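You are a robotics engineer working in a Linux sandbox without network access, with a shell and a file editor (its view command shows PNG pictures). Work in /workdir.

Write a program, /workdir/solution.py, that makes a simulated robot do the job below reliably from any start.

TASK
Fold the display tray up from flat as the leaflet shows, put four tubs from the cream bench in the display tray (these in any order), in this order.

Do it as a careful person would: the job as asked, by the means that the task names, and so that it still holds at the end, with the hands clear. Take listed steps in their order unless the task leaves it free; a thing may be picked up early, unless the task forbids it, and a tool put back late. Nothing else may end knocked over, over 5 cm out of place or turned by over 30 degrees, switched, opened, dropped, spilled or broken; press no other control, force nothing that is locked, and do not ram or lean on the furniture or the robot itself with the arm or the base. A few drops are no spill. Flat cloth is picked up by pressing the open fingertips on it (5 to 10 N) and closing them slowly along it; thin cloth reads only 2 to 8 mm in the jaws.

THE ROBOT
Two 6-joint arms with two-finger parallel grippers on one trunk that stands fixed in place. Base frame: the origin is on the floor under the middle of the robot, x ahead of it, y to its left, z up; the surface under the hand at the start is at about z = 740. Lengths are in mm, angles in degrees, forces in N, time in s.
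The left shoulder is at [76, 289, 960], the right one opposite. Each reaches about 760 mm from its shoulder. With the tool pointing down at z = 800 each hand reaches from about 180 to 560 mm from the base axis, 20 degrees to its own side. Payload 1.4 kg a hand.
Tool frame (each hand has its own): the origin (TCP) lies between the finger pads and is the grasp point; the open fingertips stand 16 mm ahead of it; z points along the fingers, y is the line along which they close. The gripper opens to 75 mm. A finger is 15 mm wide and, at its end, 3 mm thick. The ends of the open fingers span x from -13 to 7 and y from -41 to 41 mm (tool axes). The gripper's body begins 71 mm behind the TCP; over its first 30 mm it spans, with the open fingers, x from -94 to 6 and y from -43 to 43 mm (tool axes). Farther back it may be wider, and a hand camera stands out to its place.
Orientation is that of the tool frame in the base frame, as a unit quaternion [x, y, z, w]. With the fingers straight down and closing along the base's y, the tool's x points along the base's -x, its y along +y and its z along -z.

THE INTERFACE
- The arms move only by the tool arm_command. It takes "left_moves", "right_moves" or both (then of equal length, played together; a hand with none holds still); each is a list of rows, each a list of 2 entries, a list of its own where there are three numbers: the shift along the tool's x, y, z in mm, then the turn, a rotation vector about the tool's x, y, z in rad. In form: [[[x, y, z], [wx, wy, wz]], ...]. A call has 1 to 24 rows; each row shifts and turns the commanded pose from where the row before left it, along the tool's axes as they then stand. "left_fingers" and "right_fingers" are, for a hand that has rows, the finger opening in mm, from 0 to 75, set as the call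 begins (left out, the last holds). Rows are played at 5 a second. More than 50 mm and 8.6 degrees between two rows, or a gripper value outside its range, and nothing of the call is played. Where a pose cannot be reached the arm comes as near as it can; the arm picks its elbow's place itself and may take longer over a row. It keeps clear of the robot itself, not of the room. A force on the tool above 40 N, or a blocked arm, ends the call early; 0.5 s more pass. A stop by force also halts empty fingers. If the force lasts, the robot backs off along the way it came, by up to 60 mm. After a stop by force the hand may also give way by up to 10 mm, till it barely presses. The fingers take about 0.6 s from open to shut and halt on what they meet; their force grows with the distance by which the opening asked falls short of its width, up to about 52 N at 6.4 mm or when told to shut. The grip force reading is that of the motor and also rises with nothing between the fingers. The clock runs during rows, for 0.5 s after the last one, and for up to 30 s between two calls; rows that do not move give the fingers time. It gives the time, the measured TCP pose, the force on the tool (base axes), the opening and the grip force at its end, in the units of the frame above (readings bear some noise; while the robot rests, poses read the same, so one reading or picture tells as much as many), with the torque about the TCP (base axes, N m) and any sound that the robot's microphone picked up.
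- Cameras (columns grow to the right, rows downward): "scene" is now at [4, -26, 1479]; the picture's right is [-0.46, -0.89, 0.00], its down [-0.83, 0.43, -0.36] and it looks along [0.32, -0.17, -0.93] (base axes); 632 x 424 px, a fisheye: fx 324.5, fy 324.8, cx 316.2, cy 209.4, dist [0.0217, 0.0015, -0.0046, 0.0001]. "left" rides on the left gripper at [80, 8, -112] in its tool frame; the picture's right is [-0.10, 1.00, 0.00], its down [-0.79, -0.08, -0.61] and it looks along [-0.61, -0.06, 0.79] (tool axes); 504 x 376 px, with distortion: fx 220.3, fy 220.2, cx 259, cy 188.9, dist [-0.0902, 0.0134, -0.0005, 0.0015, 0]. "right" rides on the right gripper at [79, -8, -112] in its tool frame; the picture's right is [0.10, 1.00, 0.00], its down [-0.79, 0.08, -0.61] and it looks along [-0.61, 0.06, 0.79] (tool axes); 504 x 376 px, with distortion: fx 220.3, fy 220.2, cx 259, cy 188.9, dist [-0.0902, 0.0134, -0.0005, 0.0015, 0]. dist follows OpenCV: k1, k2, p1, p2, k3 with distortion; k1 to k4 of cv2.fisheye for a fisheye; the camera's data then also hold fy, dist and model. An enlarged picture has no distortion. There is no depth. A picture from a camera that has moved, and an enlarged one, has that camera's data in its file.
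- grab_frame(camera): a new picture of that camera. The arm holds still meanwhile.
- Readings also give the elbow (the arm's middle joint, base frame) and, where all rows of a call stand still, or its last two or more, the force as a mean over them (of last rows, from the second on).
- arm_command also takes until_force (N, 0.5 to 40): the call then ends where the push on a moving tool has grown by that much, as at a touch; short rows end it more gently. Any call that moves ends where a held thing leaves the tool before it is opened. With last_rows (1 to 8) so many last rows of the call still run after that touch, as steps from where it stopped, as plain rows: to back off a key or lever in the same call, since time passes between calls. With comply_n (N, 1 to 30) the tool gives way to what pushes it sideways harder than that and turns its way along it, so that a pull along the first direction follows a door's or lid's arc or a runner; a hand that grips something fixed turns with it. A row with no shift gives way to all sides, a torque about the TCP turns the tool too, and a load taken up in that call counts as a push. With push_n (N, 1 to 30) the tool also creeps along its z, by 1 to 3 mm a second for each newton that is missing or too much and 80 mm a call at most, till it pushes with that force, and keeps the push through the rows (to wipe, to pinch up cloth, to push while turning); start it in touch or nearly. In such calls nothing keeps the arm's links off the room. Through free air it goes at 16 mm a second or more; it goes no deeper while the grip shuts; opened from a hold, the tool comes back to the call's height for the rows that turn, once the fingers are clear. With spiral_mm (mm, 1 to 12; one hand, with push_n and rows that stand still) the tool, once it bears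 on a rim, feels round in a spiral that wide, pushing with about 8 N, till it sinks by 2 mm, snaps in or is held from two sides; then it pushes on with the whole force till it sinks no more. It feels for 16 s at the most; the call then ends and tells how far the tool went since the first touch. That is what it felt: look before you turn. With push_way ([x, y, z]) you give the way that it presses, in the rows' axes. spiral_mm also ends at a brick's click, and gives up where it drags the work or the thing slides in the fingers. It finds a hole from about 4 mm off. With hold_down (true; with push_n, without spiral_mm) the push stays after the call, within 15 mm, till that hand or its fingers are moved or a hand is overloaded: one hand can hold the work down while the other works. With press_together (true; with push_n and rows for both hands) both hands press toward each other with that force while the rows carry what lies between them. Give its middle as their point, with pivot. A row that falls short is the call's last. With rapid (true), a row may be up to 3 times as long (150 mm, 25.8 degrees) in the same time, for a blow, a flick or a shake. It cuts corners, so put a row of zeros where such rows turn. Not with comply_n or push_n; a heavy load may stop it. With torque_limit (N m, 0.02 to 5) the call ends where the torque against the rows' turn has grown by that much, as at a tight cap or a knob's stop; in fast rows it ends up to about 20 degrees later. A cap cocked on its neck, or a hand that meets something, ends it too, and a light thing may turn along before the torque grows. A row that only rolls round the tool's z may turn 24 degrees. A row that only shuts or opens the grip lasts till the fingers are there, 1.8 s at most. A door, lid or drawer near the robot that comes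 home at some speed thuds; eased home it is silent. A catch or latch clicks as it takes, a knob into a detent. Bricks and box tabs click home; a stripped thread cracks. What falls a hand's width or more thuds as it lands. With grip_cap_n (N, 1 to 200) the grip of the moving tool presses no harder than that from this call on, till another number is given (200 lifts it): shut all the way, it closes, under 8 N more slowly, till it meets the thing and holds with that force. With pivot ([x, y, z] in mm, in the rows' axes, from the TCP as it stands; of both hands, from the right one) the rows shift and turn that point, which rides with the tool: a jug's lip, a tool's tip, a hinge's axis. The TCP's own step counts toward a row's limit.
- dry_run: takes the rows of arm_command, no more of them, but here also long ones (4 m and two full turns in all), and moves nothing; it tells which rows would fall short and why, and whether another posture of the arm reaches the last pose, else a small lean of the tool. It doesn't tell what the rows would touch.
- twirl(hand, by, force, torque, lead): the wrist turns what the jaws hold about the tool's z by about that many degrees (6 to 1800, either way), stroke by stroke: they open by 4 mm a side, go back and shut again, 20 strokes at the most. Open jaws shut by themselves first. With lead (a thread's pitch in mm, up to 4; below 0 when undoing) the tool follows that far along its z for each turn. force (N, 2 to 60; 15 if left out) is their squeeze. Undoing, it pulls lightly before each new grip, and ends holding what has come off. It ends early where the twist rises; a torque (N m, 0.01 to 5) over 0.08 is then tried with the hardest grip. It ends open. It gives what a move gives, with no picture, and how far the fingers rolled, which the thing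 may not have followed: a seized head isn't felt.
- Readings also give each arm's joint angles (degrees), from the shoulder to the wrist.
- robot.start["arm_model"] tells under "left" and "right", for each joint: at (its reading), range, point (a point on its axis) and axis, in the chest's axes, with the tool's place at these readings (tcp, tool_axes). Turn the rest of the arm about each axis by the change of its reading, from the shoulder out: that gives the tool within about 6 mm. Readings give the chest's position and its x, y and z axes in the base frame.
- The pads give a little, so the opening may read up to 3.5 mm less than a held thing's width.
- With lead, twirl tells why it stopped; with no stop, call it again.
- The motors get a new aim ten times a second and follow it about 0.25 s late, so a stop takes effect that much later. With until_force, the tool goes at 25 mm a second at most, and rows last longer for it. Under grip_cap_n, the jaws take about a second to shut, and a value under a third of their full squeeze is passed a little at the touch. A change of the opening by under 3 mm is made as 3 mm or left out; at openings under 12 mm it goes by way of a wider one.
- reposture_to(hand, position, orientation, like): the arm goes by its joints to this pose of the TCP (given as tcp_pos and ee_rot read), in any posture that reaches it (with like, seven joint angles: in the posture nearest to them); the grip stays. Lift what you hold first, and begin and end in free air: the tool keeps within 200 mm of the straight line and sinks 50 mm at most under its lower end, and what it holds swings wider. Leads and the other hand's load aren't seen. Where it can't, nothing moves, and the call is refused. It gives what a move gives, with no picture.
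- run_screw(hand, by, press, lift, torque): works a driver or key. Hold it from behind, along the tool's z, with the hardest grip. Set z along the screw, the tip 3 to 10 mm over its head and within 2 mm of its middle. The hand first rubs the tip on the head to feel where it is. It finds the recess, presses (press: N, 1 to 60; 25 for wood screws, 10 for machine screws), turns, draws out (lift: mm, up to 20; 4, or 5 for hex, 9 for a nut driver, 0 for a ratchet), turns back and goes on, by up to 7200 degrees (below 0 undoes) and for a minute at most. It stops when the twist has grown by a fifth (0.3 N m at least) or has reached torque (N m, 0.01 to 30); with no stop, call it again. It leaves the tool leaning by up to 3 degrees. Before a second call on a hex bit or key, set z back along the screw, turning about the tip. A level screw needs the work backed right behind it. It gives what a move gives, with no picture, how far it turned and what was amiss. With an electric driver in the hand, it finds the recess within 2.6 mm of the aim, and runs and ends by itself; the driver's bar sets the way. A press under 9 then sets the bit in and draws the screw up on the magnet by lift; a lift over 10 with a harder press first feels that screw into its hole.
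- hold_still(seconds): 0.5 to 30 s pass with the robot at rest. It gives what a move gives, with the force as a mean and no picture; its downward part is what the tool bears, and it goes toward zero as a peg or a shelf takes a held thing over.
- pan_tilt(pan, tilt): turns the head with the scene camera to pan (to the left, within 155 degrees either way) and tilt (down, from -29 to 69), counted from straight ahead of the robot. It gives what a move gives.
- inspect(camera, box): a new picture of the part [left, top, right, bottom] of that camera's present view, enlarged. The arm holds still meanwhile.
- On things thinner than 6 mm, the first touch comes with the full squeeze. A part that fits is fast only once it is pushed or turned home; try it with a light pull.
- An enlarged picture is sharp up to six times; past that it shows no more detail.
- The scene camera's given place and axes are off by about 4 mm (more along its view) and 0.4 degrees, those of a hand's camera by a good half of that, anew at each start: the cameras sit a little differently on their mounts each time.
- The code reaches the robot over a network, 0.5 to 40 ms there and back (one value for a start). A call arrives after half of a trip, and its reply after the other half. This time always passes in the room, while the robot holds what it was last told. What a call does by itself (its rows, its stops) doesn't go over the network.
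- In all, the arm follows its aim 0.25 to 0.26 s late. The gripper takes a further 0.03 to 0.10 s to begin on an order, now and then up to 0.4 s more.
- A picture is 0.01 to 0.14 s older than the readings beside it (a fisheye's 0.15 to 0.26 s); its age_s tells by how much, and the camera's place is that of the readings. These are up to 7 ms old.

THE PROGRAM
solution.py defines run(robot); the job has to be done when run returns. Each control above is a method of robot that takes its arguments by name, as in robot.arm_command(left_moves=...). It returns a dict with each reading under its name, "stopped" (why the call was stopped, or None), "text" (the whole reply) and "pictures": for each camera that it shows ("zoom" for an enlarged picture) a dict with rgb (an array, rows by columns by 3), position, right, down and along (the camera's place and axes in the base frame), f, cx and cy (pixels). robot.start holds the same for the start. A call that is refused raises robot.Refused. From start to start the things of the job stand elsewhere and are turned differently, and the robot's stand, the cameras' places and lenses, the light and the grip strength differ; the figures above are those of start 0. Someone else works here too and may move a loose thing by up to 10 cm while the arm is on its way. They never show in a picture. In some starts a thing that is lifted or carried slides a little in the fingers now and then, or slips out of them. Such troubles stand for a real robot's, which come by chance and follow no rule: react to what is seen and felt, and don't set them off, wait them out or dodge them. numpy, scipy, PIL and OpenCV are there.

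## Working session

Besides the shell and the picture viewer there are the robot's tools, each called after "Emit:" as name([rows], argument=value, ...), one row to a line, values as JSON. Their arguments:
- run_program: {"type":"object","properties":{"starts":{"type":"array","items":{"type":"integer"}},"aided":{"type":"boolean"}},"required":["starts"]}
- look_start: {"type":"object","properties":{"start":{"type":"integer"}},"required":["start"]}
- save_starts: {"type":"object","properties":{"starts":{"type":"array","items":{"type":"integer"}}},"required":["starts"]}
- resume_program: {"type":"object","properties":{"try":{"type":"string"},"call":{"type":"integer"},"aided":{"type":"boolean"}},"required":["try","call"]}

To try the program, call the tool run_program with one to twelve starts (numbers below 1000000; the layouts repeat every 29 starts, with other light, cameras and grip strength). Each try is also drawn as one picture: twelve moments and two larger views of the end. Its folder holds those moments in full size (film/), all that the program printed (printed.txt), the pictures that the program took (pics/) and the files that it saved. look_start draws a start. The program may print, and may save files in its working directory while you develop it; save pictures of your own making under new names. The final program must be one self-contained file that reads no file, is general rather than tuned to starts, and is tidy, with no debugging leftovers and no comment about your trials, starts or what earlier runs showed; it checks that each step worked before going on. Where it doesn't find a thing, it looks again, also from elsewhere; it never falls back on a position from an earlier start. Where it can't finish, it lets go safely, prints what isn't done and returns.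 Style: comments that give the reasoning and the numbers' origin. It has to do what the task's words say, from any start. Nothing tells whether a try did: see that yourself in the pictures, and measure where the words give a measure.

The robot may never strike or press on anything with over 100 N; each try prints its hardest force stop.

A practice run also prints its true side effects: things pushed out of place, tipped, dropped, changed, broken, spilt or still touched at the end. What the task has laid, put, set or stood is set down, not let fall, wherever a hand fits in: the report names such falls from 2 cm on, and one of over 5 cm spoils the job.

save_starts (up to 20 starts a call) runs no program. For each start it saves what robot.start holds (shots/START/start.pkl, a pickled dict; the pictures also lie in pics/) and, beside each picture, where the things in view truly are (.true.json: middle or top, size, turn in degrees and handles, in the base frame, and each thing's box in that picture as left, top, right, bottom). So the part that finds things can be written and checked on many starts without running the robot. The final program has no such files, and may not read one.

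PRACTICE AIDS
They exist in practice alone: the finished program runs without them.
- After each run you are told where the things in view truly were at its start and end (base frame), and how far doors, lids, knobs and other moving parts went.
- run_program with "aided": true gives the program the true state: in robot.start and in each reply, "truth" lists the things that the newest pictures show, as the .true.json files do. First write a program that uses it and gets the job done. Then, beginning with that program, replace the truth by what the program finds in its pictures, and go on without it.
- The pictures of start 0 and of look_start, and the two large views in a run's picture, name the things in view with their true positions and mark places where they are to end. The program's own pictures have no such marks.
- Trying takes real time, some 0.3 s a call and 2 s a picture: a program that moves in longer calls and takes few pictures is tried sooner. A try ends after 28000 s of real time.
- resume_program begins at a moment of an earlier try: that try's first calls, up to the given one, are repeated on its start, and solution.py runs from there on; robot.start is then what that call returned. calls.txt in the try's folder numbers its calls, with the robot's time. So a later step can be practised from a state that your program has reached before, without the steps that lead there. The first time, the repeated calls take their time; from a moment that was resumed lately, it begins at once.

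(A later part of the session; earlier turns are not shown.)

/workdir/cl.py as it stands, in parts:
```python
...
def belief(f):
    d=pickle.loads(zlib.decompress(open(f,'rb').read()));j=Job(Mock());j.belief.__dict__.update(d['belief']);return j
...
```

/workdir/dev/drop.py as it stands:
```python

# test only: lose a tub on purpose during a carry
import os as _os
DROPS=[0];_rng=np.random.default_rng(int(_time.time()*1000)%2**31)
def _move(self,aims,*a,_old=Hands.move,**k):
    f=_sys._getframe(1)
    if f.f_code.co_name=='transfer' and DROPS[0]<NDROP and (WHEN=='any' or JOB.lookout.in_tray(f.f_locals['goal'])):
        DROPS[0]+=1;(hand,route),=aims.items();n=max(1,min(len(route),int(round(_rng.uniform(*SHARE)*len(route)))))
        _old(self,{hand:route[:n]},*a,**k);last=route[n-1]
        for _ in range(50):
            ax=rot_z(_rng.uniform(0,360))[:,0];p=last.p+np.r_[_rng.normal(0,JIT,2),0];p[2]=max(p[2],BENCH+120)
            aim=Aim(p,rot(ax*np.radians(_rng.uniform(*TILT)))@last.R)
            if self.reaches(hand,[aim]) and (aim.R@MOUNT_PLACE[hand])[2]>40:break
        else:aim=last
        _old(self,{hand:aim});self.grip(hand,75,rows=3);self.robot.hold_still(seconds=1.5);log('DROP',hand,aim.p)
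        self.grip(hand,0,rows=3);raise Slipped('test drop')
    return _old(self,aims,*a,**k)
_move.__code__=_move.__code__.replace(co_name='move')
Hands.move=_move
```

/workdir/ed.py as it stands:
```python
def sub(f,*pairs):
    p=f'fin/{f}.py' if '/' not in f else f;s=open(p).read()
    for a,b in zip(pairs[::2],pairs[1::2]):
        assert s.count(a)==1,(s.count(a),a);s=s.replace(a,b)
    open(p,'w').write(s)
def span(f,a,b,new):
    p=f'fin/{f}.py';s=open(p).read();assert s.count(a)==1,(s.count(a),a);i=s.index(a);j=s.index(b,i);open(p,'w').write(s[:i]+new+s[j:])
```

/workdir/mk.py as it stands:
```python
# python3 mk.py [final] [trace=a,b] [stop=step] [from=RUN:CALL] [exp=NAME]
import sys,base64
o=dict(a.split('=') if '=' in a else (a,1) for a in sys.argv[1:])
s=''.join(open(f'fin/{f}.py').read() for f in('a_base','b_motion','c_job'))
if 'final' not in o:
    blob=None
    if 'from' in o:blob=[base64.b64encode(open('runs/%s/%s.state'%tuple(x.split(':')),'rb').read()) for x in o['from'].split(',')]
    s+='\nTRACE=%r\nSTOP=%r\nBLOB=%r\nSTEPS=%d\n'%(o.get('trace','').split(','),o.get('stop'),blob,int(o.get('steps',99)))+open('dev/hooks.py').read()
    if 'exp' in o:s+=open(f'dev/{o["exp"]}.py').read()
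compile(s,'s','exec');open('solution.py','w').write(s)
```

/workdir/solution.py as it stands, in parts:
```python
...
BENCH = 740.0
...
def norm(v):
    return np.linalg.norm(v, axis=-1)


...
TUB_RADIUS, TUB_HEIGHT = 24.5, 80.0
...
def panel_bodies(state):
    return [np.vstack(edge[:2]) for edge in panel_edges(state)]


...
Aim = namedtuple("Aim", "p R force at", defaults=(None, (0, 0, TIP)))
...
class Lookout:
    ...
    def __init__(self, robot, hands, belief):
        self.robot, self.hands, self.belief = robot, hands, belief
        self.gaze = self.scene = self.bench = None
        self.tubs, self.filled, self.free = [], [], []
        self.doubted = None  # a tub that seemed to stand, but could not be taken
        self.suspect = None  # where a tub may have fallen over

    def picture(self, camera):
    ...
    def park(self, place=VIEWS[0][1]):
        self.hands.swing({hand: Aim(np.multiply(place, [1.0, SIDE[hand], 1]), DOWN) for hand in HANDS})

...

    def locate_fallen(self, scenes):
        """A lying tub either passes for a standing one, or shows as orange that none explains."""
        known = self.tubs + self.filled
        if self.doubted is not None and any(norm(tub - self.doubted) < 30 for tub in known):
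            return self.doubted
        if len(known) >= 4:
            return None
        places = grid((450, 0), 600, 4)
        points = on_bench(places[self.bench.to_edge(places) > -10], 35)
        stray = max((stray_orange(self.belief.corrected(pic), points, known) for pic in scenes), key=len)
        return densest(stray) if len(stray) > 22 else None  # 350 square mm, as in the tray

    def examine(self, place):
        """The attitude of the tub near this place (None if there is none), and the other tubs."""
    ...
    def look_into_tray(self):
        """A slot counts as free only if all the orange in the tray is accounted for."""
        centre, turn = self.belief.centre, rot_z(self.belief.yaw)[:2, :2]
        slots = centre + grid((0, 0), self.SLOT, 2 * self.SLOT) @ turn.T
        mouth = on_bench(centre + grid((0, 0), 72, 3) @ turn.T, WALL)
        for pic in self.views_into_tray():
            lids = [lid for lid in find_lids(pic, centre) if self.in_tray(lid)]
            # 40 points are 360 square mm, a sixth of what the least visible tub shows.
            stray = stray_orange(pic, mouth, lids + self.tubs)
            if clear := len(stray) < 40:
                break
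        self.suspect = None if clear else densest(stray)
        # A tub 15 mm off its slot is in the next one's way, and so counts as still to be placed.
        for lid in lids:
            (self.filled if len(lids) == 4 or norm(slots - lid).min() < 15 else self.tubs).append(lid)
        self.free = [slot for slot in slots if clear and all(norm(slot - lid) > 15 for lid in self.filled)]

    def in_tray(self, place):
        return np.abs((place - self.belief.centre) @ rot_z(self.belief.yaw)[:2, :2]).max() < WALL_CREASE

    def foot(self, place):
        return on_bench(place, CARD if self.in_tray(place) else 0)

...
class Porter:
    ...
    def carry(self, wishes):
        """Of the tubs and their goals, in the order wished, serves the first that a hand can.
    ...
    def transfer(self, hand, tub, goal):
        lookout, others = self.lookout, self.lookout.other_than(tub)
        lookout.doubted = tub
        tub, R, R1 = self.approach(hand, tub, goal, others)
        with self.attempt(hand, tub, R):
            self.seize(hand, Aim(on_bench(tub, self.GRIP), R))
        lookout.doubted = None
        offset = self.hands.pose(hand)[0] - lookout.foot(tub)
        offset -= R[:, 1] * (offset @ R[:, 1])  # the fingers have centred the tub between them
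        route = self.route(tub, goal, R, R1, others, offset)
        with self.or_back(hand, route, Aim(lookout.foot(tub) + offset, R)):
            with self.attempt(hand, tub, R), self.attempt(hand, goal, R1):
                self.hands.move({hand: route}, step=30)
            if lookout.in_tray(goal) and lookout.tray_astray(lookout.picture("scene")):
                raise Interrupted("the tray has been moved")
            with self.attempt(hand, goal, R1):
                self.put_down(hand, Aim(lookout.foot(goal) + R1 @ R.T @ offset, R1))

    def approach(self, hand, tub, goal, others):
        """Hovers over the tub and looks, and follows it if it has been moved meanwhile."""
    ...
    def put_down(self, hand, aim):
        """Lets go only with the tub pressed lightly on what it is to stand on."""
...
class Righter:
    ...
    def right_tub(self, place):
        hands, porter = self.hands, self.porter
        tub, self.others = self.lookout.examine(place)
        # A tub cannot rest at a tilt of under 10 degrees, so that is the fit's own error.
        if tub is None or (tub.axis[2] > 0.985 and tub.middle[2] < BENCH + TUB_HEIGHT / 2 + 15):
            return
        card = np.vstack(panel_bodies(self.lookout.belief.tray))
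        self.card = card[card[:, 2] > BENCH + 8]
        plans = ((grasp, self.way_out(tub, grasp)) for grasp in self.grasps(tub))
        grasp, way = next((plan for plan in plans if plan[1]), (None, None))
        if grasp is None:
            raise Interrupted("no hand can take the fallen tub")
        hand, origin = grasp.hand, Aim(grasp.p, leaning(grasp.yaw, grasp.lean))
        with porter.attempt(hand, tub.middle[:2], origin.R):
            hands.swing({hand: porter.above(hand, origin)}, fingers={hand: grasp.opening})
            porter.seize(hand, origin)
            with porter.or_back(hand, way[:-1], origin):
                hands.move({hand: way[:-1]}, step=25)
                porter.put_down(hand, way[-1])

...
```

Emit:
run_program(starts=[60001,60002,60003,60004], aided=true)

```text
start 60001: the program ran to its end; ended at 161 s after 106 calls; force stops 0; side effects: none; picture: runs/106_start60001/film.png
truly, at the start (base frame, mm): display tray middle [445.0, -40.0, 741.0], turned -149.0 degrees; tub middle [370.0, 202.0, 780.0], turned -117.0 degrees; display tray inside top [447.0, -44.0, 743.0], turned -149.0 degrees; tub middle [463.0, 236.0, 780.0], turned -112.0 degrees; tub middle [455.0, -337.0, 780.0], turned -94.0 degrees; tub middle [354.0, -423.0, 780.0], turned -101.0 degrees; display tray front wall middle [391.0, 50.0, 741.0], turned to 0.0 degrees (shut 90.0, open 0.0); display tray right front ear middle [288.0, -14.0, 741.0], turned to 0.0 degrees (shut 90.0, open 0.0); display tray left front ear middle [496.0, 112.0, 741.0], turned to 0.0 degrees (shut 90.0, open 0.0); display tray right inner wall middle [302.0, -126.0, 741.0], turned to 0.0 degrees (shut 90.0, open 0.0); display tray right wall top middle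 [326.0, -112.0, 741.0], turned to 0.0 degrees (shut 90.0, open 0.0); display tray right outer wall middle [349.0, -98.0, 741.0], turned to 0.0 degrees (shut 90.0, open 0.0); display tray right back ear middle [395.0, -192.0, 741.0], turned to 0.0 degrees (shut 90.0, open 0.0); display tray left outer wall middle [542.0, 17.0, 741.0], turned to 0.0 degrees (shut 90.0, open 0.0); display tray left wall top middle [565.0, 32.0, 741.0], turned to 0.0 degrees (shut 90.0, open 0.0); display tray left inner wall middle [588.0, 45.0, 741.0], turned to 0.0 degrees (shut 90.0, open 0.0)
truly, at the end (base frame, mm): display tray middle [445.0, -40.0, 741.0], turned -149.0 degrees; tub middle [333.0, 363.0, 780.0], turned -68.0 degrees; display tray inside top [447.0, -44.0, 743.0], turned -149.0 degrees; tub middle [471.0, 360.0, 780.0], turned -93.0 degrees; tub middle [455.0, -337.0, 780.0], turned -94.0 degrees; tub middle [354.0, -423.0, 780.0], turned -101.0 degrees; display tray right back ear middle [395.0, -192.0, 741.0], turned to 0.0 degrees (shut 90.0, open 0.0); display tray right inner wall middle [302.0, -126.0, 741.0], turned to 0.0 degrees (shut 90.0, open 0.0); display tray right wall top middle [326.0, -112.0, 741.0], turned to 0.0 degrees (shut 90.0, open 0.0); display tray right outer wall middle [349.0, -98.0, 741.0], turned to 0.0 degrees (shut 90.0, open 0.0)
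truly, parts that move: display tray front wall turns from 90 (shut) to 0 (open) degrees: 0 at the start, 0 to 0 on the way, 0 at the end; display tray right front ear turns from 90 (shut) to 0 (open) degrees: 0 at the start, 0 to 0 on the way, 0 at the end; display tray left front ear turns from 90 (shut) to 0 (open) degrees: 0 at the start, 0 to 0 on the way, 0 at the end; display tray right inner wall turns from 90 (shut) to 0 (open) degrees: 0 at the start, 0 to 0 on the way, 0 at the end; display tray right wall top turns from 90 (shut) to 0 (open) degrees: 0 at the start, 0 to 0 on the way, 0 at the end; display tray right outer wall turns from 90 (shut) to 0 (open) degrees: 0 at the start, 0 to 0 on the way, 0 at the end; display tray right back ear turns from 90 (shut) to 0 (open) degrees: 0 at the start, 0 to 0 on the way, 0 at the end; display tray left outer wall turns from 90 (shut) to 0 (open) degrees: 0 at the start, 0 to 0 on the way, 0 at the end
stand_aside was interrupted: test drop
stand_aside was interrupted: the tub is not where it was

start 60002: the program ran to its end; ended at 106 s after 75 calls; force stops 0; side effects: crisp tub2 was dropped, not set down; tub was let fall 12 cm into its place; picture: runs/106_start60002/film.png
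truly, at the start (base frame, mm): display tray middle [510.0, -41.0, 741.0], turned 78.0 degrees; tub middle [366.0, -252.0, 780.0], turned -104.0 degrees; display tray inside top [506.0, -40.0, 743.0], turned 78.0 degrees; tub middle [367.0, 217.0, 780.0], turned -61.0 degrees; tub middle [390.0, -377.0, 780.0], turned -113.0 degrees; tub middle [543.0, 278.0, 780.0], turned -114.0 degrees; display tray left back ear middle [383.0, -138.0, 741.0], turned to 0.0 degrees (shut 90.0, open 0.0); display tray right back ear middle [433.0, 99.0, 741.0], turned to 0.0 degrees (shut 90.0, open 0.0); display tray left inner wall middle [476.0, -204.0, 741.0], turned to 0.0 degrees (shut 90.0, open 0.0); display tray left wall top middle [482.0, -178.0, 741.0], turned to 0.0 degrees (shut 90.0, open 0.0); display tray left outer wall middle [487.0, -151.0, 741.0], turned to 0.0 degrees (shut 90.0, open 0.0); display tray back wall middle [407.0, -19.0, 741.0], turned to 0.0 degrees (shut 90.0, open 0.0); display tray right outer wall middle [533.0, 69.0, 741.0], turned to 0.0 degrees (shut 90.0, open 0.0); display tray right wall top middle [539.0, 96.0, 741.0], turned to 0.0 degrees (shut 90.0, open 0.0); display tray right inner wall middle [544.0, 123.0, 741.0], turned to 0.0 degrees (shut 90.0, open 0.0); display tray left front ear middle [588.0, -181.0, 741.0], turned to 0.0 degrees (shut 90.0, open 0.0)
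truly, at the end (base frame, mm): display tray middle [510.0, -41.0, 741.0], turned 78.0 degrees; tub middle [460.0, -396.0, 764.0], turned -35.0 degrees; display tray inside top [506.0, -40.0, 743.0], turned 78.0 degrees; tub middle [366.0, 363.0, 780.0], turned -34.0 degrees; tub middle [472.0, 366.0, 780.0], turned -102.0 degrees; tub middle [390.0, -377.0, 780.0], turned -113.0 degrees; display tray left back ear middle [383.0, -138.0, 741.0], turned to 0.0 degrees (shut 90.0, open 0.0); display tray left inner wall middle [476.0, -204.0, 741.0], turned to 0.0 degrees (shut 90.0, open 0.0); display tray left wall top middle [482.0, -178.0, 741.0], turned to 0.0 degrees (shut 90.0, open 0.0); display tray left outer wall middle [487.0, -151.0, 741.0], turned to 0.0 degrees (shut 90.0, open 0.0)
truly, parts that move: display tray left back ear turns from 90 (shut) to 0 (open) degrees: 0 at the start, 0 to 0 on the way, 0 at the end; display tray right back ear turns from 90 (shut) to 0 (open) degrees: 0 at the start, 0 to 0 on the way, 0 at the end; display tray left inner wall turns from 90 (shut) to 0 (open) degrees: 0 at the start, 0 to 0 on the way, 0 at the end; display tray left wall top turns from 90 (shut) to 0 (open) degrees: 0 at the start, 0 to 0 on the way, 0 at the end; display tray left outer wall turns from 90 (shut) to 0 (open) degrees: 0 at the start, 0 to 0 on the way, 0 at the end; display tray back wall turns from 90 (shut) to 0 (open) degrees: 0 at the start, 0 to 0 on the way, 0 at the end; display tray right outer wall turns from 90 (shut) to 0 (open) degrees: 0 at the start, 0 to 0 on the way, 0 at the end; display tray right wall top turns from 90 (shut) to 0 (open) degrees: 0 at the start, 0 to 0 on the way, 0 at the end
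stand_aside was interrupted: test drop

start 60003: the program ran to its end; ended at 178 s after 114 calls; force stops 0; side effects: none; picture: runs/106_start60003/film.png
truly, at the start (base frame, mm): display tray middle [519.0, 25.0, 741.0], turned 46.0 degrees; tub middle [547.0, -310.0, 780.0], turned -74.0 degrees; display tray inside top [517.0, 27.0, 743.0], turned 46.0 degrees; tub middle [434.0, 243.0, 780.0], turned -61.0 degrees; tub middle [401.0, -247.0, 780.0], turned -74.0 degrees; tub middle [461.0, 346.0, 780.0], turned -104.0 degrees; display tray back wall middle [443.0, 98.0, 741.0], turned to 0.0 degrees (shut 90.0, open 0.0); display tray left inner wall middle [404.0, -96.0, 741.0], turned to 0.0 degrees (shut 90.0, open 0.0); display tray left wall top middle [423.0, -76.0, 741.0], turned to 0.0 degrees (shut 90.0, open 0.0); display tray left back ear middle [360.0, 9.0, 741.0], turned to 0.0 degrees (shut 90.0, open 0.0); display tray left outer wall middle [442.0, -57.0, 741.0], turned to 0.0 degrees (shut 90.0, open 0.0); display tray right back ear middle [528.0, 185.0, 741.0], turned to 0.0 degrees (shut 90.0, open 0.0); display tray left front ear middle [511.0, -135.0, 741.0], turned to 0.0 degrees (shut 90.0, open 0.0); display tray right outer wall middle [597.0, 106.0, 741.0], turned to 0.0 degrees (shut 90.0, open 0.0); display tray right wall top middle [616.0, 126.0, 741.0], turned to 0.0 degrees (shut 90.0, open 0.0); display tray right inner wall middle [635.0, 145.0, 741.0], turned to 0.0 degrees (shut 90.0, open 0.0)
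truly, at the end (base frame, mm): display tray middle [519.0, 25.0, 741.0], turned 46.0 degrees; tub middle [372.0, 404.0, 780.0], turned 105.0 degrees; display tray inside top [517.0, 27.0, 743.0], turned 46.0 degrees; tub middle [405.0, -358.0, 780.0], turned -93.0 degrees; tub middle [503.0, -363.0, 780.0], turned -32.0 degrees; tub middle [461.0, 346.0, 780.0], turned -104.0 degrees; display tray left inner wall middle [404.0, -96.0, 741.0], turned to 0.0 degrees (shut 90.0, open 0.0)
truly, parts that move: display tray back wall turns from 90 (shut) to 0 (open) degrees: 0 at the start, 0 to 0 on the way, 0 at the end; display tray left inner wall turns from 90 (shut) to 0 (open) degrees: 0 at the start, 0 to 0 on the way, 0 at the end; display tray left wall top turns from 90 (shut) to 0 (open) degrees: 0 at the start, 0 to 0 on the way, 0 at the end; display tray left back ear turns from 90 (shut) to 0 (open) degrees: 0 at the start, 0 to 0 on the way, 0 at the end; display tray left outer wall turns from 90 (shut) to 0 (open) degrees: 0 at the start, 0 to 0 on the way, 0 at the end; display tray right back ear turns from 90 (shut) to 0 (open) degrees: 0 at the start, 0 to 0 on the way, 0 at the end; display tray left front ear turns from 90 (shut) to 0 (open) degrees: 0 at the start, 0 to 0 on the way, 0 at the end; display tray right outer wall turns from 90 (shut) to 0 (open) degrees: 0 at the start, 0 to 0 on the way, 0 at the end
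stand_aside was interrupted: test drop
stand_aside was interrupted: the tub is not where it was

start 60004: the program ran to its end; ended at 125 s after 88 calls; force stops 0; side effects: none; picture: runs/106_start60004/film.png
truly, at the start (base frame, mm): display tray middle [435.0, -38.0, 741.0], turned 167.0 degrees; tub middle [502.0, 242.0, 780.0], turned -120.0 degrees; display tray inside top [434.0, -42.0, 743.0], turned 167.0 degrees; tub middle [570.0, -294.0, 780.0], turned -97.0 degrees; tub middle [582.0, 367.0, 780.0], turned -109.0 degrees; tub middle [374.0, -246.0, 780.0], turned -115.0 degrees; display tray back wall middle [411.0, -141.0, 741.0], turned to 0.0 degrees (shut 90.0, open 0.0); display tray right back ear middle [293.0, -112.0, 741.0], turned to -0.0 degrees (shut 90.0, open 0.0); display tray right outer wall middle [325.0, -12.0, 741.0], turned to 0.0 degrees (shut 90.0, open 0.0); display tray left back ear middle [529.0, -168.0, 741.0], turned to 0.0 degrees (shut 90.0, open 0.0); display tray right wall top middle [299.0, -6.0, 741.0], turned to 0.0 degrees (shut 90.0, open 0.0); display tray right inner wall middle [273.0, 0.0, 741.0], turned to 0.0 degrees (shut 90.0, open 0.0); display tray left outer wall middle [544.0, -64.0, 741.0], turned to 0.0 degrees (shut 90.0, open 0.0); display tray left wall top middle [571.0, -70.0, 741.0], turned to 0.0 degrees (shut 90.0, open 0.0); display tray left inner wall middle [597.0, -77.0, 741.0], turned to 0.0 degrees (shut 90.0, open 0.0); display tray front wall middle [459.0, 65.0, 741.0], turned to 0.0 degrees (shut 90.0, open 0.0)
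truly, at the end (base frame, mm): display tray middle [435.0, -38.0, 741.0], turned 167.0 degrees; tub middle [412.0, -358.0, 780.0], turned -106.0 degrees; display tray inside top [434.0, -42.0, 743.0], turned 167.0 degrees; tub middle [513.0, -356.0, 780.0], turned -106.0 degrees; tub middle [476.0, 366.0, 780.0], turned -73.0 degrees; tub middle [582.0, 367.0, 780.0], turned -109.0 degrees; display tray right back ear middle [293.0, -112.0, 741.0], turned to -0.0 degrees (shut 90.0, open 0.0); display tray back wall middle [411.0, -141.0, 741.0], turned to 0.0 degrees (shut 90.0, open 0.0); display tray right front ear middle [341.0, 91.0, 741.0], turned to 0.0 degrees (shut 90.0, open 0.0)
truly, parts that move: display tray back wall turns from 90 (shut) to 0 (open) degrees: 0 at the start, 0 to 0 on the way, 0 at the end; display tray right back ear turns from 90 (shut) to 0 (open) degrees: -0 at the start, -0 to -0 on the way, -0 at the end; display tray right outer wall turns from 90 (shut) to 0 (open) degrees: 0 at the start, 0 to 0 on the way, 0 at the end; display tray left back ear turns from 90 (shut) to 0 (open) degrees: 0 at the start, 0 to 0 on the way, 0 at the end; display tray right wall top turns from 90 (shut) to 0 (open) degrees: 0 at the start, 0 to 0 on the way, 0 at the end; display tray right inner wall turns from 90 (shut) to 0 (open) degrees: 0 at the start, 0 to 0 on the way, 0 at the end; display tray left outer wall turns from 90 (shut) to 0 (open) degrees: 0 at the start, 0 to 0 on the way, 0 at the end; display tray left wall top turns from 90 (shut) to 0 (open) degrees: 0 at the start, 0 to 0 on the way, 0 at the end
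stand_aside was interrupted: test drop
```

```bash
cd /workdir && for s in 1 2 3 4; do echo == $s; sed -n '/DROP/,$p' runs/106_start6000$s/log.txt | cut -c1-330 | head -48; done
```

```text
== 1
DROP left [359.3 218.1 860. ]
  48    67 transfer    l [267.2  68.2 107.7] L [ 2 34] e [-0.1  0.7  0.9] F [-3  1  0] w 0.0 34.3
PRINT stand_aside was interrupted: test drop
  49    68 back_off    l [268.2  58.1 120.8] L [ 2 35] e [ 0.2  1.1 -1.1] F [0 1 3] w 0.0 34.5
   see scene True q 1.00 m 0 [446.7 -41.7] 30.9  | T (445,-40,741|31) 
   found [ 457.3 -336. ] [465.4 235. ] [ 355.9 -422.4] [376.7 264.4] filled 0 | T  (402,292,764 T90) (463,236,780) (455,-337,780) (354,-423,780)
STEP 52 t 70 real 107 stand_aside [465.4 235. ] site [440.   0.]
  53    73 approach    l [227.3 156.2 118.1] L [1 0] e [-0.5 -2.  -0.8] F [ 4 -5 -1] w 74.5 0.0
   tubs left [465.4 235. ] -> [463.8 235.2] [399.7 274.1] | T  (402,292,764 T90) (463,236,780) (455,-337,780) (354,-423,780)
  56    78 seize       l [226.  154.4  49.6] L [ 0 -1] e [-2.6 -2.5 -0.4] F [ 0 -1  2] w 74.5 0.1
  57    81 seize       l [226.  154.8  48.3] L [ 0 -1] e [-2.5 -2.1 -1.7] F [0 1 3] w 47.0 10.6
  58    82 transfer    l [330.6 226.2  66.6] L [0 0] e [-1.9 -0.3 -1.7] F [ 2 -6  0] w 47.0 10.1
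!! put_down stopped in row 2 (left hand): the force on the tool changed by as much as was asked; the commanded pose now lies on the row's line, as far along as the tool got []
  59    84 put_down    l [331.5 226.   49. ] L [0 0] e [0. 0. 0.] F [ 3 -6  1] w 47.0 10.0
   SNAP 0 !!put_down (445,-40,741|31) 
  61    86 put_down    l [331.3 226.5  49.8] L [0 0] e [-0.2  0.5  0.8] F [0 0 0] w 60.0 0.1
  62    88 put_down    l [331.5 229.4 118.3] L [0 1] e [-1.   2.7 -0.8] F [ 0  1 -2] w 60.0 0.1
reposture right [0.  0.1 0. ] None
reposture left [ 0.2 -0.2 -0.5] None
   see scene True q 1.00 m 0 [446.6 -41.7] 30.9  | T (445,-40,741|31) 
   found [ 457.2 -336.3] [472.4 359.8] [ 355.9 -422.6] [377.  264.6] filled 0 | T  (402,292,764 T90) (470,360,780) (455,-337,780) (354,-423,780)
STEP 67 t 91 real 141 stand_aside [377.  264.6] site [440.   0.]
  68    94 approach    l [297.1 101.4 117.9] L [0 0] e [-1.4  3.6 -1.2] F [ 2 -3  0] w 75.1 0.0
   tubs left [377.  264.6] -> [464.9 357.5] | T  (402,292,764 T90) (470,360,780) (455,-337,780) (354,-423,780)
PRINT stand_aside was interrupted: the tub is not where it was
   see scene True q 1.00 m 0 [446.6 -41.7] 30.9  | T (445,-40,741|31) 
   found [ 457.3 -335.9] [472.3 359.8] [ 355.8 -422.4] [377.1 264.8] filled 0 | T  (402,292,764 T90) (470,360,780) (455,-337,780) (354,-423,780)
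STEP 73 t 97 real 152 right_tub [377.  264.6] site [440.   0.]
  76   101 examine     l [338.9  91.7 163.2] L [0 0] e [ 0.7 -0.6 -0.8] F [ 2 -3  0] w 75.1 0.1
  77   102 examine     l [338.2  92.2 163.4] L [0 0] e [ 0.1 -0.2 -0.6] F [ 2 -2  0] w 75.1 0.1
  79   106 examine     l [292.1  60.3 163.7] L [1 0] e [-0.9  2.2 -0.3] F [ 1 -2  0] w 75.1 0.1
  80   106 examine     l [291.6  60.5 163.7] L [1 0] e [-1.4  2.3 -0.3] F [-1 -1  0] w 75.1 0.0
   examine [377.  264.6] -> (array([399.1, 290. , 764.7]), array([  5., 100.,   0.])) others [472.3 359.8] [ 457.3 -335.9] [ 355.8 -422.4] real 19.6 | T {'centre': [402.0, 292.0, 764.0], 'yaw': -2.0, 'tilt': 90} {'centre': [470.0, 360.0, 780.0], 'yaw': -93.0, 'tilt': 0} {'centre': [455.0, -337.0, 780.0], 'yaw': -94.0, 'tilt': 0}
   SNAP 1 examine (445,-40,741|31) 
   grasp 20.9 left -93.0 40 [399.1 290.  769.7] 75 -49.7 True to [399.7 275.  780. ] at height 100
  84   116 right_tub   l [301.5 120.5 178.8] L [ 32 -22] e [ 0.9 -3.4  0.2] F [ 0 -3  0] w 75.1 0.1
  85   123 seize       l [301.2 124.1  17.8] L [ 32 -21] e [ 0.8 -0.   0.4] F [-1  0  2] w 75.1 0.1
  86   126 seize       l [300.7 125.5  16.8] L [ 32 -21] e [ 0.3  1.3 -0.6] F [ 0 -3  1] w 47.3 9.4
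  88   132 right_tub   l [304.5 129.6  86.8] L [-38  25] e [-1.2  0.2 -2.6] F [ 4 -1  0] w 47.0 9.2
  89   136 put_down    l [307.4 127.8  31.6] L [-40  25] e [2.5 1.4 9. ] F [-1 -1  8] w 47.0 9.2
  90   137 put_down    l [306.7 126.6  28.9] L [-39  25] e [1.9 0.3 6.4] F [ 2 -3  9] w 60.0 0.1
  91   139 put_down    l [306.  130.2 122.8] L [-39  25] e [ 0.2  0.7 -1.8] F [-1  0 -2] w 60.0 0.1
   see scene True q 1.00 m 0 [446.6 -41.8] 30.9  | T (445,-40,741|31) 
   found [ 457.4 -336.2] [ 355.8 -422.8] [400.1 279.5] [472.6 360.2] filled 0 | T  (398,279,780) (471,360,780) (455,-337,780) (354,-423,780)
STEP 94 t 143 real 223 stand_aside [400.1 279.5] site [440.   0.]
  95   146 approach    l [298.7 127.4 120.9] L [1 0] e [-0.6  2.2  1.8] F [ 3 -3 -1] w 75.1 0.0
   tubs left [400.1 279.5] -> [395.4 278.4] [466.1 358. ] | T  (398,279,780) (471,360,780) (455,-337,780) (354,-423,780)
  98   150 seize       l [300.2 120.1  51.5] L [0 0] e [-0.6 -0.4  1.5] F [1 0 3] w 75.1 0.1
== 2
DROP right [ 464.2 -353.1  930.3]
  48    67 transfer    r [310.4  34.9 176.7] L [-15  27] e [-1.1  0.   0.2] F [1 0 0] w 0.0 37.1
PRINT stand_aside was interrupted: test drop
   see scene True q 1.00 m 0 [505.4 -47.4] 77.2  | T (510,-41,741|78) 
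   found [544.4 271.7] [367.6 214.4] [ 380.8 -380. ] [ 427.6 -363.2] filled 0 | T  (460,-396,764 T90) (367,217,780) (390,-377,780) (543,278,780)
STEP 51 t 69 real 108 stand_aside [367.6 214.4] site [440.   0.]
  52    72 approach    l [ 224.3 -191.7  118.9] L [0 0] e [-0.3  0.9 -0.1] F [-1 -5  0] w 75.0 0.1
   tubs left [367.6 214.4] -> [366.1 214. ] | T  (460,-396,764 T90) (367,217,780) (390,-377,780) (543,278,780)
  55    76 seize       l [ 224.4 -195.4   49.3] L [0 0] e [ 0.4 -1.5 -0.7] F [0 0 2] w 75.0 0.2
  56    79 seize       l [ 223.9 -194.8   47.6] L [0 0] e [-0.1 -0.9 -2.4] F [0 5 2] w 47.0 9.7
  57    81 transfer    l [ 365.9 -224.9   68.2] L [0 0] e [-1.  -1.5  0.6] F [-2 -4  0] w 47.2 9.7
  58    82 put_down    l [ 366.9 -225.6   48.2] L [ 0 -1] e [-0.5 -2.4  2.6] F [ 0 -1  6] w 47.2 9.3
  59    84 put_down    l [ 366.1 -225.6   48.8] L [ 0 -1] e [-1.3 -2.4  3.3] F [ 0 -1  0] w 60.0 0.0
  60    85 put_down    l [ 369.4 -222.   118.3] L [-1  0] e [ 2.4  1.1 -0.8] F [-1  1 -2] w 60.0 0.0
   see scene True q 1.00 m 0 [505.4 -47.3] 77.2  | T (510,-41,741|78) 
   found [368.7 359.1] [544.3 271.7] [ 380.8 -379.9] [ 427.6 -363. ] filled 0 | T  (460,-396,764 T90) (366,363,780) (390,-377,780) (543,278,780)
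STEP 63 t 87 real 138 stand_aside [544.3 271.7] site [440.   0.]
  64    91 approach    l [317.5 -29.6 119.5] L [-2 10] e [-2.8  0.6  0.3] F [-1 -4  0] w 75.0 0.1
   tubs left [544.3 271.7] -> [546.7 272.1] | T  (460,-396,764 T90) (366,363,780) (390,-377,780) (543,278,780)
  67    95 seize       l [320.7 -29.8  50.2] L [-2 10] e [-0.5 -1.9 -0.1] F [0 0 2] w 75.0 0.1
  68    98 seize       l [321.2 -26.9  48.7] L [-2 10] e [-0.   0.9 -1.6] F [ 0 -3  0] w 47.2 9.1
  69   100 transfer    l [ 392.9 -114.7   66.8] L [-4  9] e [-0.1 -2.8 -1.9] F [ 2  5 -2] w 47.2 9.3
  70   101 put_down    l [ 393.  -117.2   46.6] L [-4  8] e [ 0.5 -3.2  1.1] F [0 0 5] w 47.2 9.0
  71   103 put_down    l [ 392.8 -117.2   47. ] L [-4  9] e [ 0.2 -3.2  1.5] F [0 1 0] w 60.2 0.1
  72   104 put_down    l [ 393.4 -111.5  117.9] L [-4  9] e [ 0.5  0.2 -1.3] F [ 1  0 -2] w 60.2 0.1
   see scene True q 1.00 m 0 [505.4 -47.3] 77.2  | T (510,-41,741|78) 
   found [368.9 359. ] [475.1 360.8] [ 380.8 -379.8] [ 427.5 -362.9] filled 0 | T  (460,-396,764 T90) (366,363,780) (472,366,780) (390,-377,780)
STEP 75 t 106 real 167 drag [440.   0.] -77.19035684372435 site [440.   0.]
END t 106 real 167
== 3
DROP left [416.8 257.3 928.7]
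  48    65 transfer    l [ 107.7 -229.9  176.5] L [-27  19] e [-0.2  0.3  1.2] F [-2 -4 -1] w 0.0 44.2
PRINT stand_aside was interrupted: test drop
   see scene True q 1.00 m 0 [515.8  21.2] 45.9  | T (519,25,741|46) 
   found [ 542.  -311.7] [460.  343.8] [ 396.2 -248.2] [384.8 242.5] filled 0 | T  (392,260,764 T90) (461,346,780) (401,-247,780) (547,-310,780)
STEP 51 t 67 real 105 stand_aside [384.8 242.5] site [440.   0.]
  52    70 approach    l [  66.5 -246.5  119.7] L [1 0] e [-1.   1.5  0.7] F [-3 -4  0] w 75.0 0.1
   tubs left [384.8 242.5] -> [454.6 341.8] | T  (392,260,764 T90) (461,346,780) (401,-247,780) (547,-310,780)
PRINT stand_aside was interrupted: the tub is not where it was
   see scene True q 1.00 m 0 [515.8  21.2] 45.9  | T (519,25,741|46) 
   found [ 542.  -311.7] [460.  343.8] [ 396.2 -248.2] [385.  242.7] filled 0 | T  (392,260,764 T90) (461,346,780) (401,-247,780) (547,-310,780)
STEP 57 t 73 real 116 right_tub [384.8 242.5] site [440.   0.]
  60    77 examine     l [  72.9 -286.3  164.3] L [1 1] e [-2.3  0.8  0.3] F [-3 -4  0] w 75.0 0.1
  61    78 examine     l [  73.3 -285.3  163.9] L [1 1] e [-1.9  1.8 -0.1] F [-3 -4 -1] w 75.0 0.1
  63    82 examine     l [  28.  -253.5  163.2] L [1 1] e [-0.3  1.9 -0.8] F [2 3 0] w 75.0 0.2
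  64    82 examine     l [  27.9 -252.8  163.4] L [1 1] e [-0.4  2.7 -0.6] F [2 3 0] w 75.0 0.1
   examine [384.8 242.5] -> (array([386.7, 258.6, 765.1]), array([-99., -10.,   2.])) others [460.  343.8] [ 396.2 -248.2] [ 542.  -311.7] real 19.1 | T {'centre': [392.0, 260.0, 764.0], 'yaw': -84.0, 'tilt': 90} {'centre': [461.0, 346.0, 780.0], 'yaw': -104.0, 'tilt': 0} {'centre': [401.0, -247.0, 780.0], 'yaw': -74.0, 'tilt': 
   SNAP 0 examine (519,25,741|46) 
   grasp 17.8 left 5.8 40 [376.7 257.6 770.3] 75 -49.1 True to [398.3 244.7 790.1] at height 100
  68    90 right_tub   l [  79.  -261.   178.8] L [-29  24] e [-1.6 -3.2  0.2] F [2 3 0] w 75.0 0.0
  69    97 seize       l [  79.  -261.3   16.5] L [-29  24] e [-1.9 -3.3 -1.4] F [0 1 3] w 75.0 0.0
  70   100 seize       l [  80.  -260.5   16.7] L [-30  24] e [-0.9 -2.6 -1.2] F [-1 -1  0] w 46.9 10.4
  72   107 right_tub   l [  73.2 -231.1   87.4] L [19 42] e [-0.3 -2.  -2. ] F [ 2  1 -2] w 46.9 10.6
  73   110 put_down    l [  72.2 -230.    39.1] L [20 43] e [-1.4  2.5  7. ] F [-3 -2  9] w 46.9 10.5
  74   112 put_down    l [  74.8 -233.5   29.8] L [19 41] e [ 0.9 -0.5 -1.7] F [1 0 0] w 60.0 0.0
  75   113 put_down    l [  78.3 -228.7  125.1] L [19 43] e [4.7 0.3 0.6] F [ 1  0 -1] w 60.0 0.1
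   see scene True q 1.00 m 0 [515.8  21.2] 45.9  | T (519,25,741|46) 
   found [ 542.  -311.7] [460.  343.8] [ 396.2 -248.2] [403.  241.8] filled 0 | T  (405,243,780) (461,346,780) (401,-247,780) (547,-310,780)
STEP 78 t 118 real 187 stand_aside [403.  241.8] site [440.   0.]
  79   121 approach    l [  78.5 -234.6  120. ] L [0 0] e [-1.4  0.   1. ] F [-2 -4 -1] w 75.0 0.1
   tubs left [403.  241.8] -> [455.9 343.2] [399.  242.5] | T  (405,243,780) (461,346,780) (401,-247,780) (547,-310,780)
  82   125 seize       l [  76.5 -238.6   49.4] L [0 0] e [-1.4 -0.7 -0.6] F [-3 -4  1] w 75.0 0.0
  83   128 seize       l [  77.4 -237.4   49.3] L [0 0] e [-0.4  0.5 -0.7] F [0 1 3] w 47.1 9.9
  84   133 transfer    l [ 167.2 -373.9   71.5] L [ 0 -1] e [-3.8 -5.5  2.3] F [0 0 2] w 47.1 9.6
  85   134 put_down    l [ 170.  -372.2   48.1] L [ 0 -1] e [-1.2 -4.1  1. ] F [ 1 -1  5] w 47.1 9.6
  86   136 put_down    l [ 169.9 -372.4   48.6] L [ 0 -1] e [-1.3 -4.3  1.5] F [0 0 0] w 60.0 0.1
  87   137 put_down    l [ 173.7 -370.6  118.8] L [-1  0] e [ 2.5 -2.4 -0.2] F [ 0  1 -2] w 60.0 0.0
   see scene True q 1.00 m 0 [515.8  21.2] 45.9  | T (519,25,741|46) 
   found [ 542.  -311.7] [460.  343.9] [ 396.2 -248.2] [370.8 402.1] filled 0 | T  (372,404,780) (461,346,780) (401,-247,780) (547,-310,780)
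STEP 90 t 139 real 219 stand_aside [ 396.2 -248.2] site [440.   0.]
  91   142 approach    r [274.9 100.3 116.8] L [0 0] e [-1.8 -1.4 -2.1] F [ 4 -3  0] w 75.0 0.1
   tubs right [ 396.2 -248.2] -> [ 394.8 -252.3] | T  (372,404,780) (461,346,780) (401,-247,780) (547,-310,780)
  94   146 seize       r [280.9 103.9  49.3] L [0 0] e [ 0.2  0.5 -0.7] F [ 0 -2  2] w 75.0 0.1
  95   149 seize       r [280.5 104.3  47.3] L [0 0] e [-0.2  0.9 -2.8] F [ 4 -2  2] w 46.9 9.6
  96   151 transfer    r [356.  183.9  67.7] L [-1  0] e [1.9 1.3 0.3] F [0 1 1] w 46.9 9.6
  97   152 put_down    r [356.7 181.9  47.4] L [-1  0] e [ 2.2 -0.7  2.3] F [-1  2 10] w 47.1 9.8
  98   155 put_down    r [356.9 182.   48.6] L [-1  0] e [ 2.4 -0.6  3.5] F [0 0 0] w 60.0 0.0
  99   156 put_down    r [354.2 185.5 116.9] L [0 0] e [ 0.2  2.7 -2.1] F [-1  0 -2] w 60.0 0.0
== 4
DROP right [ 368.8 -253.6  860. ]
  48    64 transfer    r [214.6 -18.2 106.8] L [ 30 -12] e [ 0.5 -1.4  0.3] F [ 0 -1 -1] w 0.0 39.0
PRINT stand_aside was interrupted: test drop
  49    65 back_off    r [223.8 -13.8 120.9] L [ 30 -12] e [-0.7  0.4 -0.6] F [-1  2  1] w 0.0 39.3
   see scene True q 0.88 m 0 [434.9 -41.3] -13.8  | T (435,-38,741|-13) 
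   found [586.6 364.3] [505.6 239.8] [ 569.4 -295.6] [ 370.1 -230.7] filled 0 | T  (370,-230,780) (570,-294,780) (582,367,780) (502,242,780)
STEP 52 t 67 real 103 stand_aside [ 370.1 -230.7] site [440.   0.]
  53    70 approach    r [201.2 -16.7 119.5] L [0 0] e [1.8 0.8 0.5] F [ 1 -3 -1] w 74.5 0.1
   tubs right [ 370.1 -230.7] -> [ 367.8 -234.4] | T  (370,-230,780) (570,-294,780) (582,367,780) (502,242,780)
  56    74 seize       r [203.9 -18.8  49.7] L [0 0] e [ 0.2  0.3 -0.3] F [0 0 1] w 74.5 0.0
  57    77 seize       r [204.5 -17.4  48.3] L [0 0] e [ 0.8  1.6 -1.7] F [ 1 -3  0] w 46.9 9.8
  58    79 transfer    r [317.6  55.3  68.4] L [-1  0] e [2.1 1.7 0.1] F [ 1 -4  0] w 46.9 10.0
  59    81 put_down    r [318.6  52.4  48. ] L [-1 -1] e [ 3.1 -1.   2. ] F [-1  1  8] w 46.9 10.2
  60    82 put_down    r [318.2  53.4  44.4] L [-1  0] e [ 2.8 -0.2 -1.5] F [0 2 1] w 59.8 0.1
  61    83 put_down    r [317.5  56.7 118.5] L [-1  1] e [ 2.   2.9 -0.5] F [ 0  0 -3] w 59.8 0.0
   see scene True q 0.89 m 0 [435.1 -41.2] -13.8  | T (435,-38,741|-13) 
   found [ 410.7 -359.2] [586.6 364.3] [505.6 239.8] [ 569.5 -295.7] filled 0 | T  (412,-358,780) (570,-294,780) (582,367,780) (502,242,780)
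STEP 64 t 85 real 131 stand_aside [ 569.5 -295.7] site [440.   0.]
  65    88 approach    r [214.4 193.3 120.8] L [ 3 14] e [ 0.2 -1.9  1.3] F [ 1 -8 -1] w 75.1 0.1
   tubs right [ 569.5 -295.7] -> [ 572.7 -300.3] | T  (412,-358,780) (570,-294,780) (582,367,780) (502,242,780)
  68    93 seize       r [218.9 200.1  50.6] L [ 3 15] e [1.  0.6 0. ] F [ 1 -6  1] w 75.1 0.0
  69    96 seize       r [218.6 201.8  48.8] L [ 3 15] e [ 0.7  2.2 -1.8] F [-1  3  1] w 46.9 9.3
  70    97 transfer    r [290.8 162.8  68.2] L [ 1 14] e [ 2.  -1.7 -0.6] F [ 0  6 -1] w 46.9 9.3
  71    99 put_down    r [291.2 159.2  46. ] L [ 1 14] e [ 2.  -1.6  1.2] F [0 4 8] w 46.9 9.2
  72   100 put_down    r [290.9 160.5  44.9] L [ 1 14] e [ 1.7 -0.4  0.1] F [ 0 -4  1] w 59.8 0.1
  73   102 put_down    r [289.4 167.5 119.2] L [ 1 15] e [ 0.6  2.8 -0.4] F [ 0  1 -2] w 59.8 0.1
   see scene True q 0.88 m 0 [435.  -41.2] -13.8  | T (435,-38,741|-13) 
   found [505.9 240. ] [586.8 364.4] [ 411.2 -359.1] [ 511.4 -357.4] filled 0 | T  (412,-358,780) (513,-356,780) (582,367,780) (502,242,780)
STEP 76 t 104 real 160 stand_aside [505.9 240. ] site [440.   0.]
  77   108 approach    l [289.7  -1.  119.4] L [ 0 -1] e [-0.3 -2.4  0.5] F [ 0 -7 -1] w 75.1 0.1
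   tubs left [505.9 240. ] -> [589.4 365.5] [506.7 238.4] | T  (412,-358,780) (513,-356,780) (582,367,780) (502,242,780)
  80   112 seize       l [289.4   3.4  50.5] L [0 0] e [0.7 0.6 0.5] F [-1 -2  1] w 75.1 0.0
  81   115 seize       l [288.5   3.8  46.7] L [0 0] e [-0.1  0.9 -3.3] F [ 0 -6  1] w 46.9 9.0
  82   118 transfer    l [403.6 -50.6  65.6] L [0 0] e [ 2.8  0.6 -1.2] F [ 4  7 -2] w 46.9 8.6
  83   119 put_down    l [403.5 -51.6  45.4] L [-1  0] e [ 2.3 -0.7  2. ] F [0 0 5] w 46.9 8.9
  84   121 put_down    l [403.7 -51.6  46.4] L [-1  0] e [ 2.5 -0.7  3. ] F [ 1 -1  0] w 59.8 0.0
  85   122 put_down    l [404.2 -49.4 119. ] L [-1  0] e [ 3.3  1.6 -0.2] F [ 0  1 -2] w 59.8 0.0
   see scene True q 0.90 m 0 [434.9 -41.2] -13.8  | T (435,-38,741|-13) 
   found [586.4 364.3] [ 411.3 -359. ] [480.7 364.1] [ 511.2 -357.2] filled 0 | T  (412,-358,780) (513,-356,780) (476,366,780) (582,367,780)
STEP 88 t 125 real 192 drag [440.   0.] 13.807339931811313 site [440.   0.]
END t 125 real 192
```

```bash
cd /workdir && python3 - <<'E'
from ed import *
sub('c_job',
'''        self.doubted = None  # a tub that seemed to stand, but could not be taken
        self.suspect = None  # where a tub may have fallen over
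''','''        self.untouched = None  # the other tubs, for as long as the handling of one has not ended well
        self.suspect = None    # where a tub may have fallen over
''',
'''    def locate_fallen(self, scenes):
        """A lying tub either passes for a standing one, or shows as orange that none explains."""
        known = self.tubs + self.filled
        if self.doubted is not None and any(norm(tub - self.doubted) < 30 for tub in known):
            return self.doubted
        if len(known) >= 4:
            return None
''','''    def in_doubt(self, tub):
        return self.untouched is not None and all(norm(tub - other) > 20 for other in self.untouched)

    def locate_fallen(self, scenes):
        """A lying tub either passes for a standing one, or shows as orange that none explains."""
        known, doubted = self.tubs + self.filled, next(filter(self.in_doubt, self.tubs), None)
        if doubted is not None or len(known) >= 4:
            return doubted
''',
'''        self.doubted = None
        self.park()
''','''        self.untouched = None
        self.park()
''',
'''            (self.filled if len(lids) == 4 or norm(slots - lid).min() < 15 else self.tubs).append(lid)
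''','''            placed = (len(lids) == 4 or norm(slots - lid).min() < 15) and not self.in_doubt(lid)
            (self.filled if placed else self.tubs).append(lid)
''',
'''        lookout.doubted = tub
        tub, R, R1''','''        lookout.untouched = others
        tub, R, R1''',
'''        lookout.doubted = None
        offset =''','''        offset =''',
'''                self.put_down(hand, Aim(lookout.foot(goal) + R1 @ R.T @ offset, R1))
''','''                self.put_down(hand, Aim(lookout.foot(goal) + R1 @ R.T @ offset, R1))
        lookout.untouched = None
''',
'''        hands, porter = self.hands, self.porter
        tub, self.others = self.lookout.examine(place)
        # A tub cannot rest at a tilt of under 10 degrees, so that is the fit's own error.
        if tub is None or (tub.axis[2] > 0.985 and tub.middle[2] < BENCH + TUB_HEIGHT / 2 + 15):
            return
        card = np.vstack(panel_bodies(self.lookout.belief.tray))
''','''        hands, porter, lookout = self.hands, self.porter, self.lookout
        tub, self.others = lookout.examine(place)
        if tub is None:
            return
        # A tub cannot rest at a tilt of under 10 degrees, so that is the fit's own error.
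        if tub.axis[2] > 0.985 and tub.middle[2] < BENCH + TUB_HEIGHT / 2 + 15:
            if lookout.in_tray(place) and lookout.free:  # it got there by a mishap, so is set down anew
                porter.carry([(place, slot) for slot in sorted(lookout.free, key=lambda p: norm(p - place))])
            return
        lookout.untouched = self.others
        card = np.vstack(panel_bodies(lookout.belief.tray))
''')
E
grep -n doubted fin/*.py; awk 'length>110{print FILENAME": "FNR": "length}' fin/*.py
(cat dev/drop.py; echo "NDROP=1;WHEN='tray';SHARE=(.85,1);JIT=12;TILT=(25,45)") > dev/drop2.py
python3 mk.py exp=drop2 from=105_start50001:331,105_start50001:345,105_start50001:362,105_start50001:379,105_start50009:286,105_start50009:303,105_start50009:317,105_start50009:331,105_start50012:310,105_start50012:324,105_start50012:341,105_start50012:355; ls -la solution.py
```

```text
fin/c_job.py:115:        for search, doubted in accounts if self.bench else accounts[2:]:
fin/c_job.py:120:            for part in sorted(doubted):
fin/c_job.py:124:                if (search and doubted == begun) or not self.tray_astray(self.scene):
fin/c_job.py:140:        known, doubted = self.tubs + self.filled, next(filter(self.in_doubt, self.tubs), None)
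fin/c_job.py:141:        if doubted is not None or len(known) >= 4:
fin/c_job.py:142:            return doubted
-rw-r--r-- 1 agent agent 1255341 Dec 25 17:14 solution.py
```

Emit:
resume_program(try="105_start50009", call=331, aided=true)

```text
start 50009: the program ran to its end; ended at 815 s after 189 calls; force stops 0; side effects: crisp tub1 was dropped, not set down; tub was let fall 12 cm into its place; picture: runs/107_start50009/film.png
truly, at the start (base frame, mm): display tray middle [453.0, 43.0, 741.0], turned 87.0 degrees; tub middle [577.0, 321.0, 780.0], turned -74.0 degrees; display tray inside top [449.0, 43.0, 743.0], turned 87.0 degrees; tub middle [313.0, -179.0, 780.0], turned -107.0 degrees; tub middle [364.0, -347.0, 780.0], turned -69.0 degrees; tub middle [377.0, 340.0, 780.0], turned -93.0 degrees; display tray left back ear middle [342.0, -73.0, 741.0], turned to 0.0 degrees (shut 90.0, open 0.0); display tray left inner wall middle [444.0, -123.0, 741.0], turned to 0.0 degrees (shut 90.0, open 0.0); display tray left wall top middle [445.0, -96.0, 741.0], turned to 0.0 degrees (shut 90.0, open 0.0); display tray left outer wall middle [447.0, -69.0, 741.0], turned to 0.0 degrees (shut 90.0, open 0.0); display tray back wall middle [347.0, 49.0, 741.0], turned to 0.0 degrees (shut 90.0, open 0.0); display tray left front ear middle [550.0, -84.0, 741.0], turned to 0.0 degrees (shut 90.0, open 0.0); display tray front wall middle [558.0, 38.0, 741.0], turned to 0.0 degrees (shut 90.0, open 0.0); display tray right back ear middle [355.0, 170.0, 741.0], turned to 0.0 degrees (shut 90.0, open 0.0); display tray right outer wall middle [458.0, 156.0, 741.0], turned to 0.0 degrees (shut 90.0, open 0.0); display tray right wall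 top middle [460.0, 183.0, 741.0], turned to 0.0 degrees (shut 90.0, open 0.0)
truly, at the end (base frame, mm): display tray middle [429.0, 42.0, 741.0], turned 109.0 degrees; tub middle [443.0, 71.0, 783.0], turned -43.0 degrees; display tray inside top [425.0, 40.0, 743.0], turned 109.0 degrees; tub middle [408.0, -11.0, 788.0], turned -80.0 degrees; tub middle [447.0, 182.0, 780.0], turned -53.0 degrees; tub middle [380.0, 68.0, 783.0], turned -92.0 degrees; display tray right wall top middle [401.0, 122.0, 789.0], turned to 92.5 degrees (shut 90.0, open 0.0); display tray right outer wall middle [400.0, 125.0, 766.0], turned to 89.4 degrees (shut 90.0, open 0.0); display tray right inner wall middle [402.0, 119.0, 766.0], turned to 86.6 degrees (shut 90.0, open 0.0); display tray left wall top middle [456.0, -39.0, 790.0], turned to 90.0 degrees (shut 90.0, open 0.0); display tray back wall middle [351.0, 15.0, 766.0], turned to 89.4 degrees (shut 90.0, open 0.0); display tray left outer wall middle [457.0, -42.0, 766.0], turned to 89.4 degrees (shut 90.0, open 0.0); display tray left inner wall middle [455.0, -35.0, 766.0], turned to 89.1 degrees (shut 90.0, open 0.0); display tray front wall middle [506.0, 68.0, 766.0], turned to 89.4 degrees (shut 90.0, open 0.0)
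truly, parts that move: display tray left back ear turns from 90 (shut) to 0 (open) degrees: 0 at the start, -77.4 to 162 on the way, 89.7 at the end; display tray left inner wall turns from 90 (shut) to 0 (open) degrees: 0 at the start, 0 to 113.1 on the way, 89.1 at the end; display tray left wall top turns from 90 (shut) to 0 (open) degrees: 0 at the start, -0.2 to 99.1 on the way, 90 at the end; display tray left outer wall turns from 90 (shut) to 0 (open) degrees: 0 at the start, -0.1 to 92.3 on the way, 89.4 at the end; display tray back wall turns from 90 (shut) to 0 (open) degrees: 0 at the start, -0.1 to 160.7 on the way, 89.4 at the end; display tray left front ear turns from 90 (shut) to 0 (open) degrees: 0 at the start, -78.1 to 160 on the way, 89.7 at the end; display tray front wall turns from 90 (shut) to 0 (open) degrees: 0 at the start, -0.1 to 161 on the way, 89.4 at the end; display tray right back ear turns from 90 (shut) to 0 (open) degrees: 0 at the start, -74.1 to 167.2 on the way, 89.7 at the end
stand_in_tray was interrupted: test drop
right_tub was interrupted: the fingers missed the tub
right_tub was interrupted: the fingers missed the tub
survey was interrupted: the tray is nowhere to be seen
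survey was interrupted: the tray is nowhere to be seen
survey was interrupted: the tray is nowhere to be seen
survey was interrupted: the tray is nowhere to be seen
survey was interrupted: the tray is nowhere to be seen
survey was interrupted: the tray is nowhere to be seen
Stopped, because survey did not succeed. Not done: 4 of the tubs.
```

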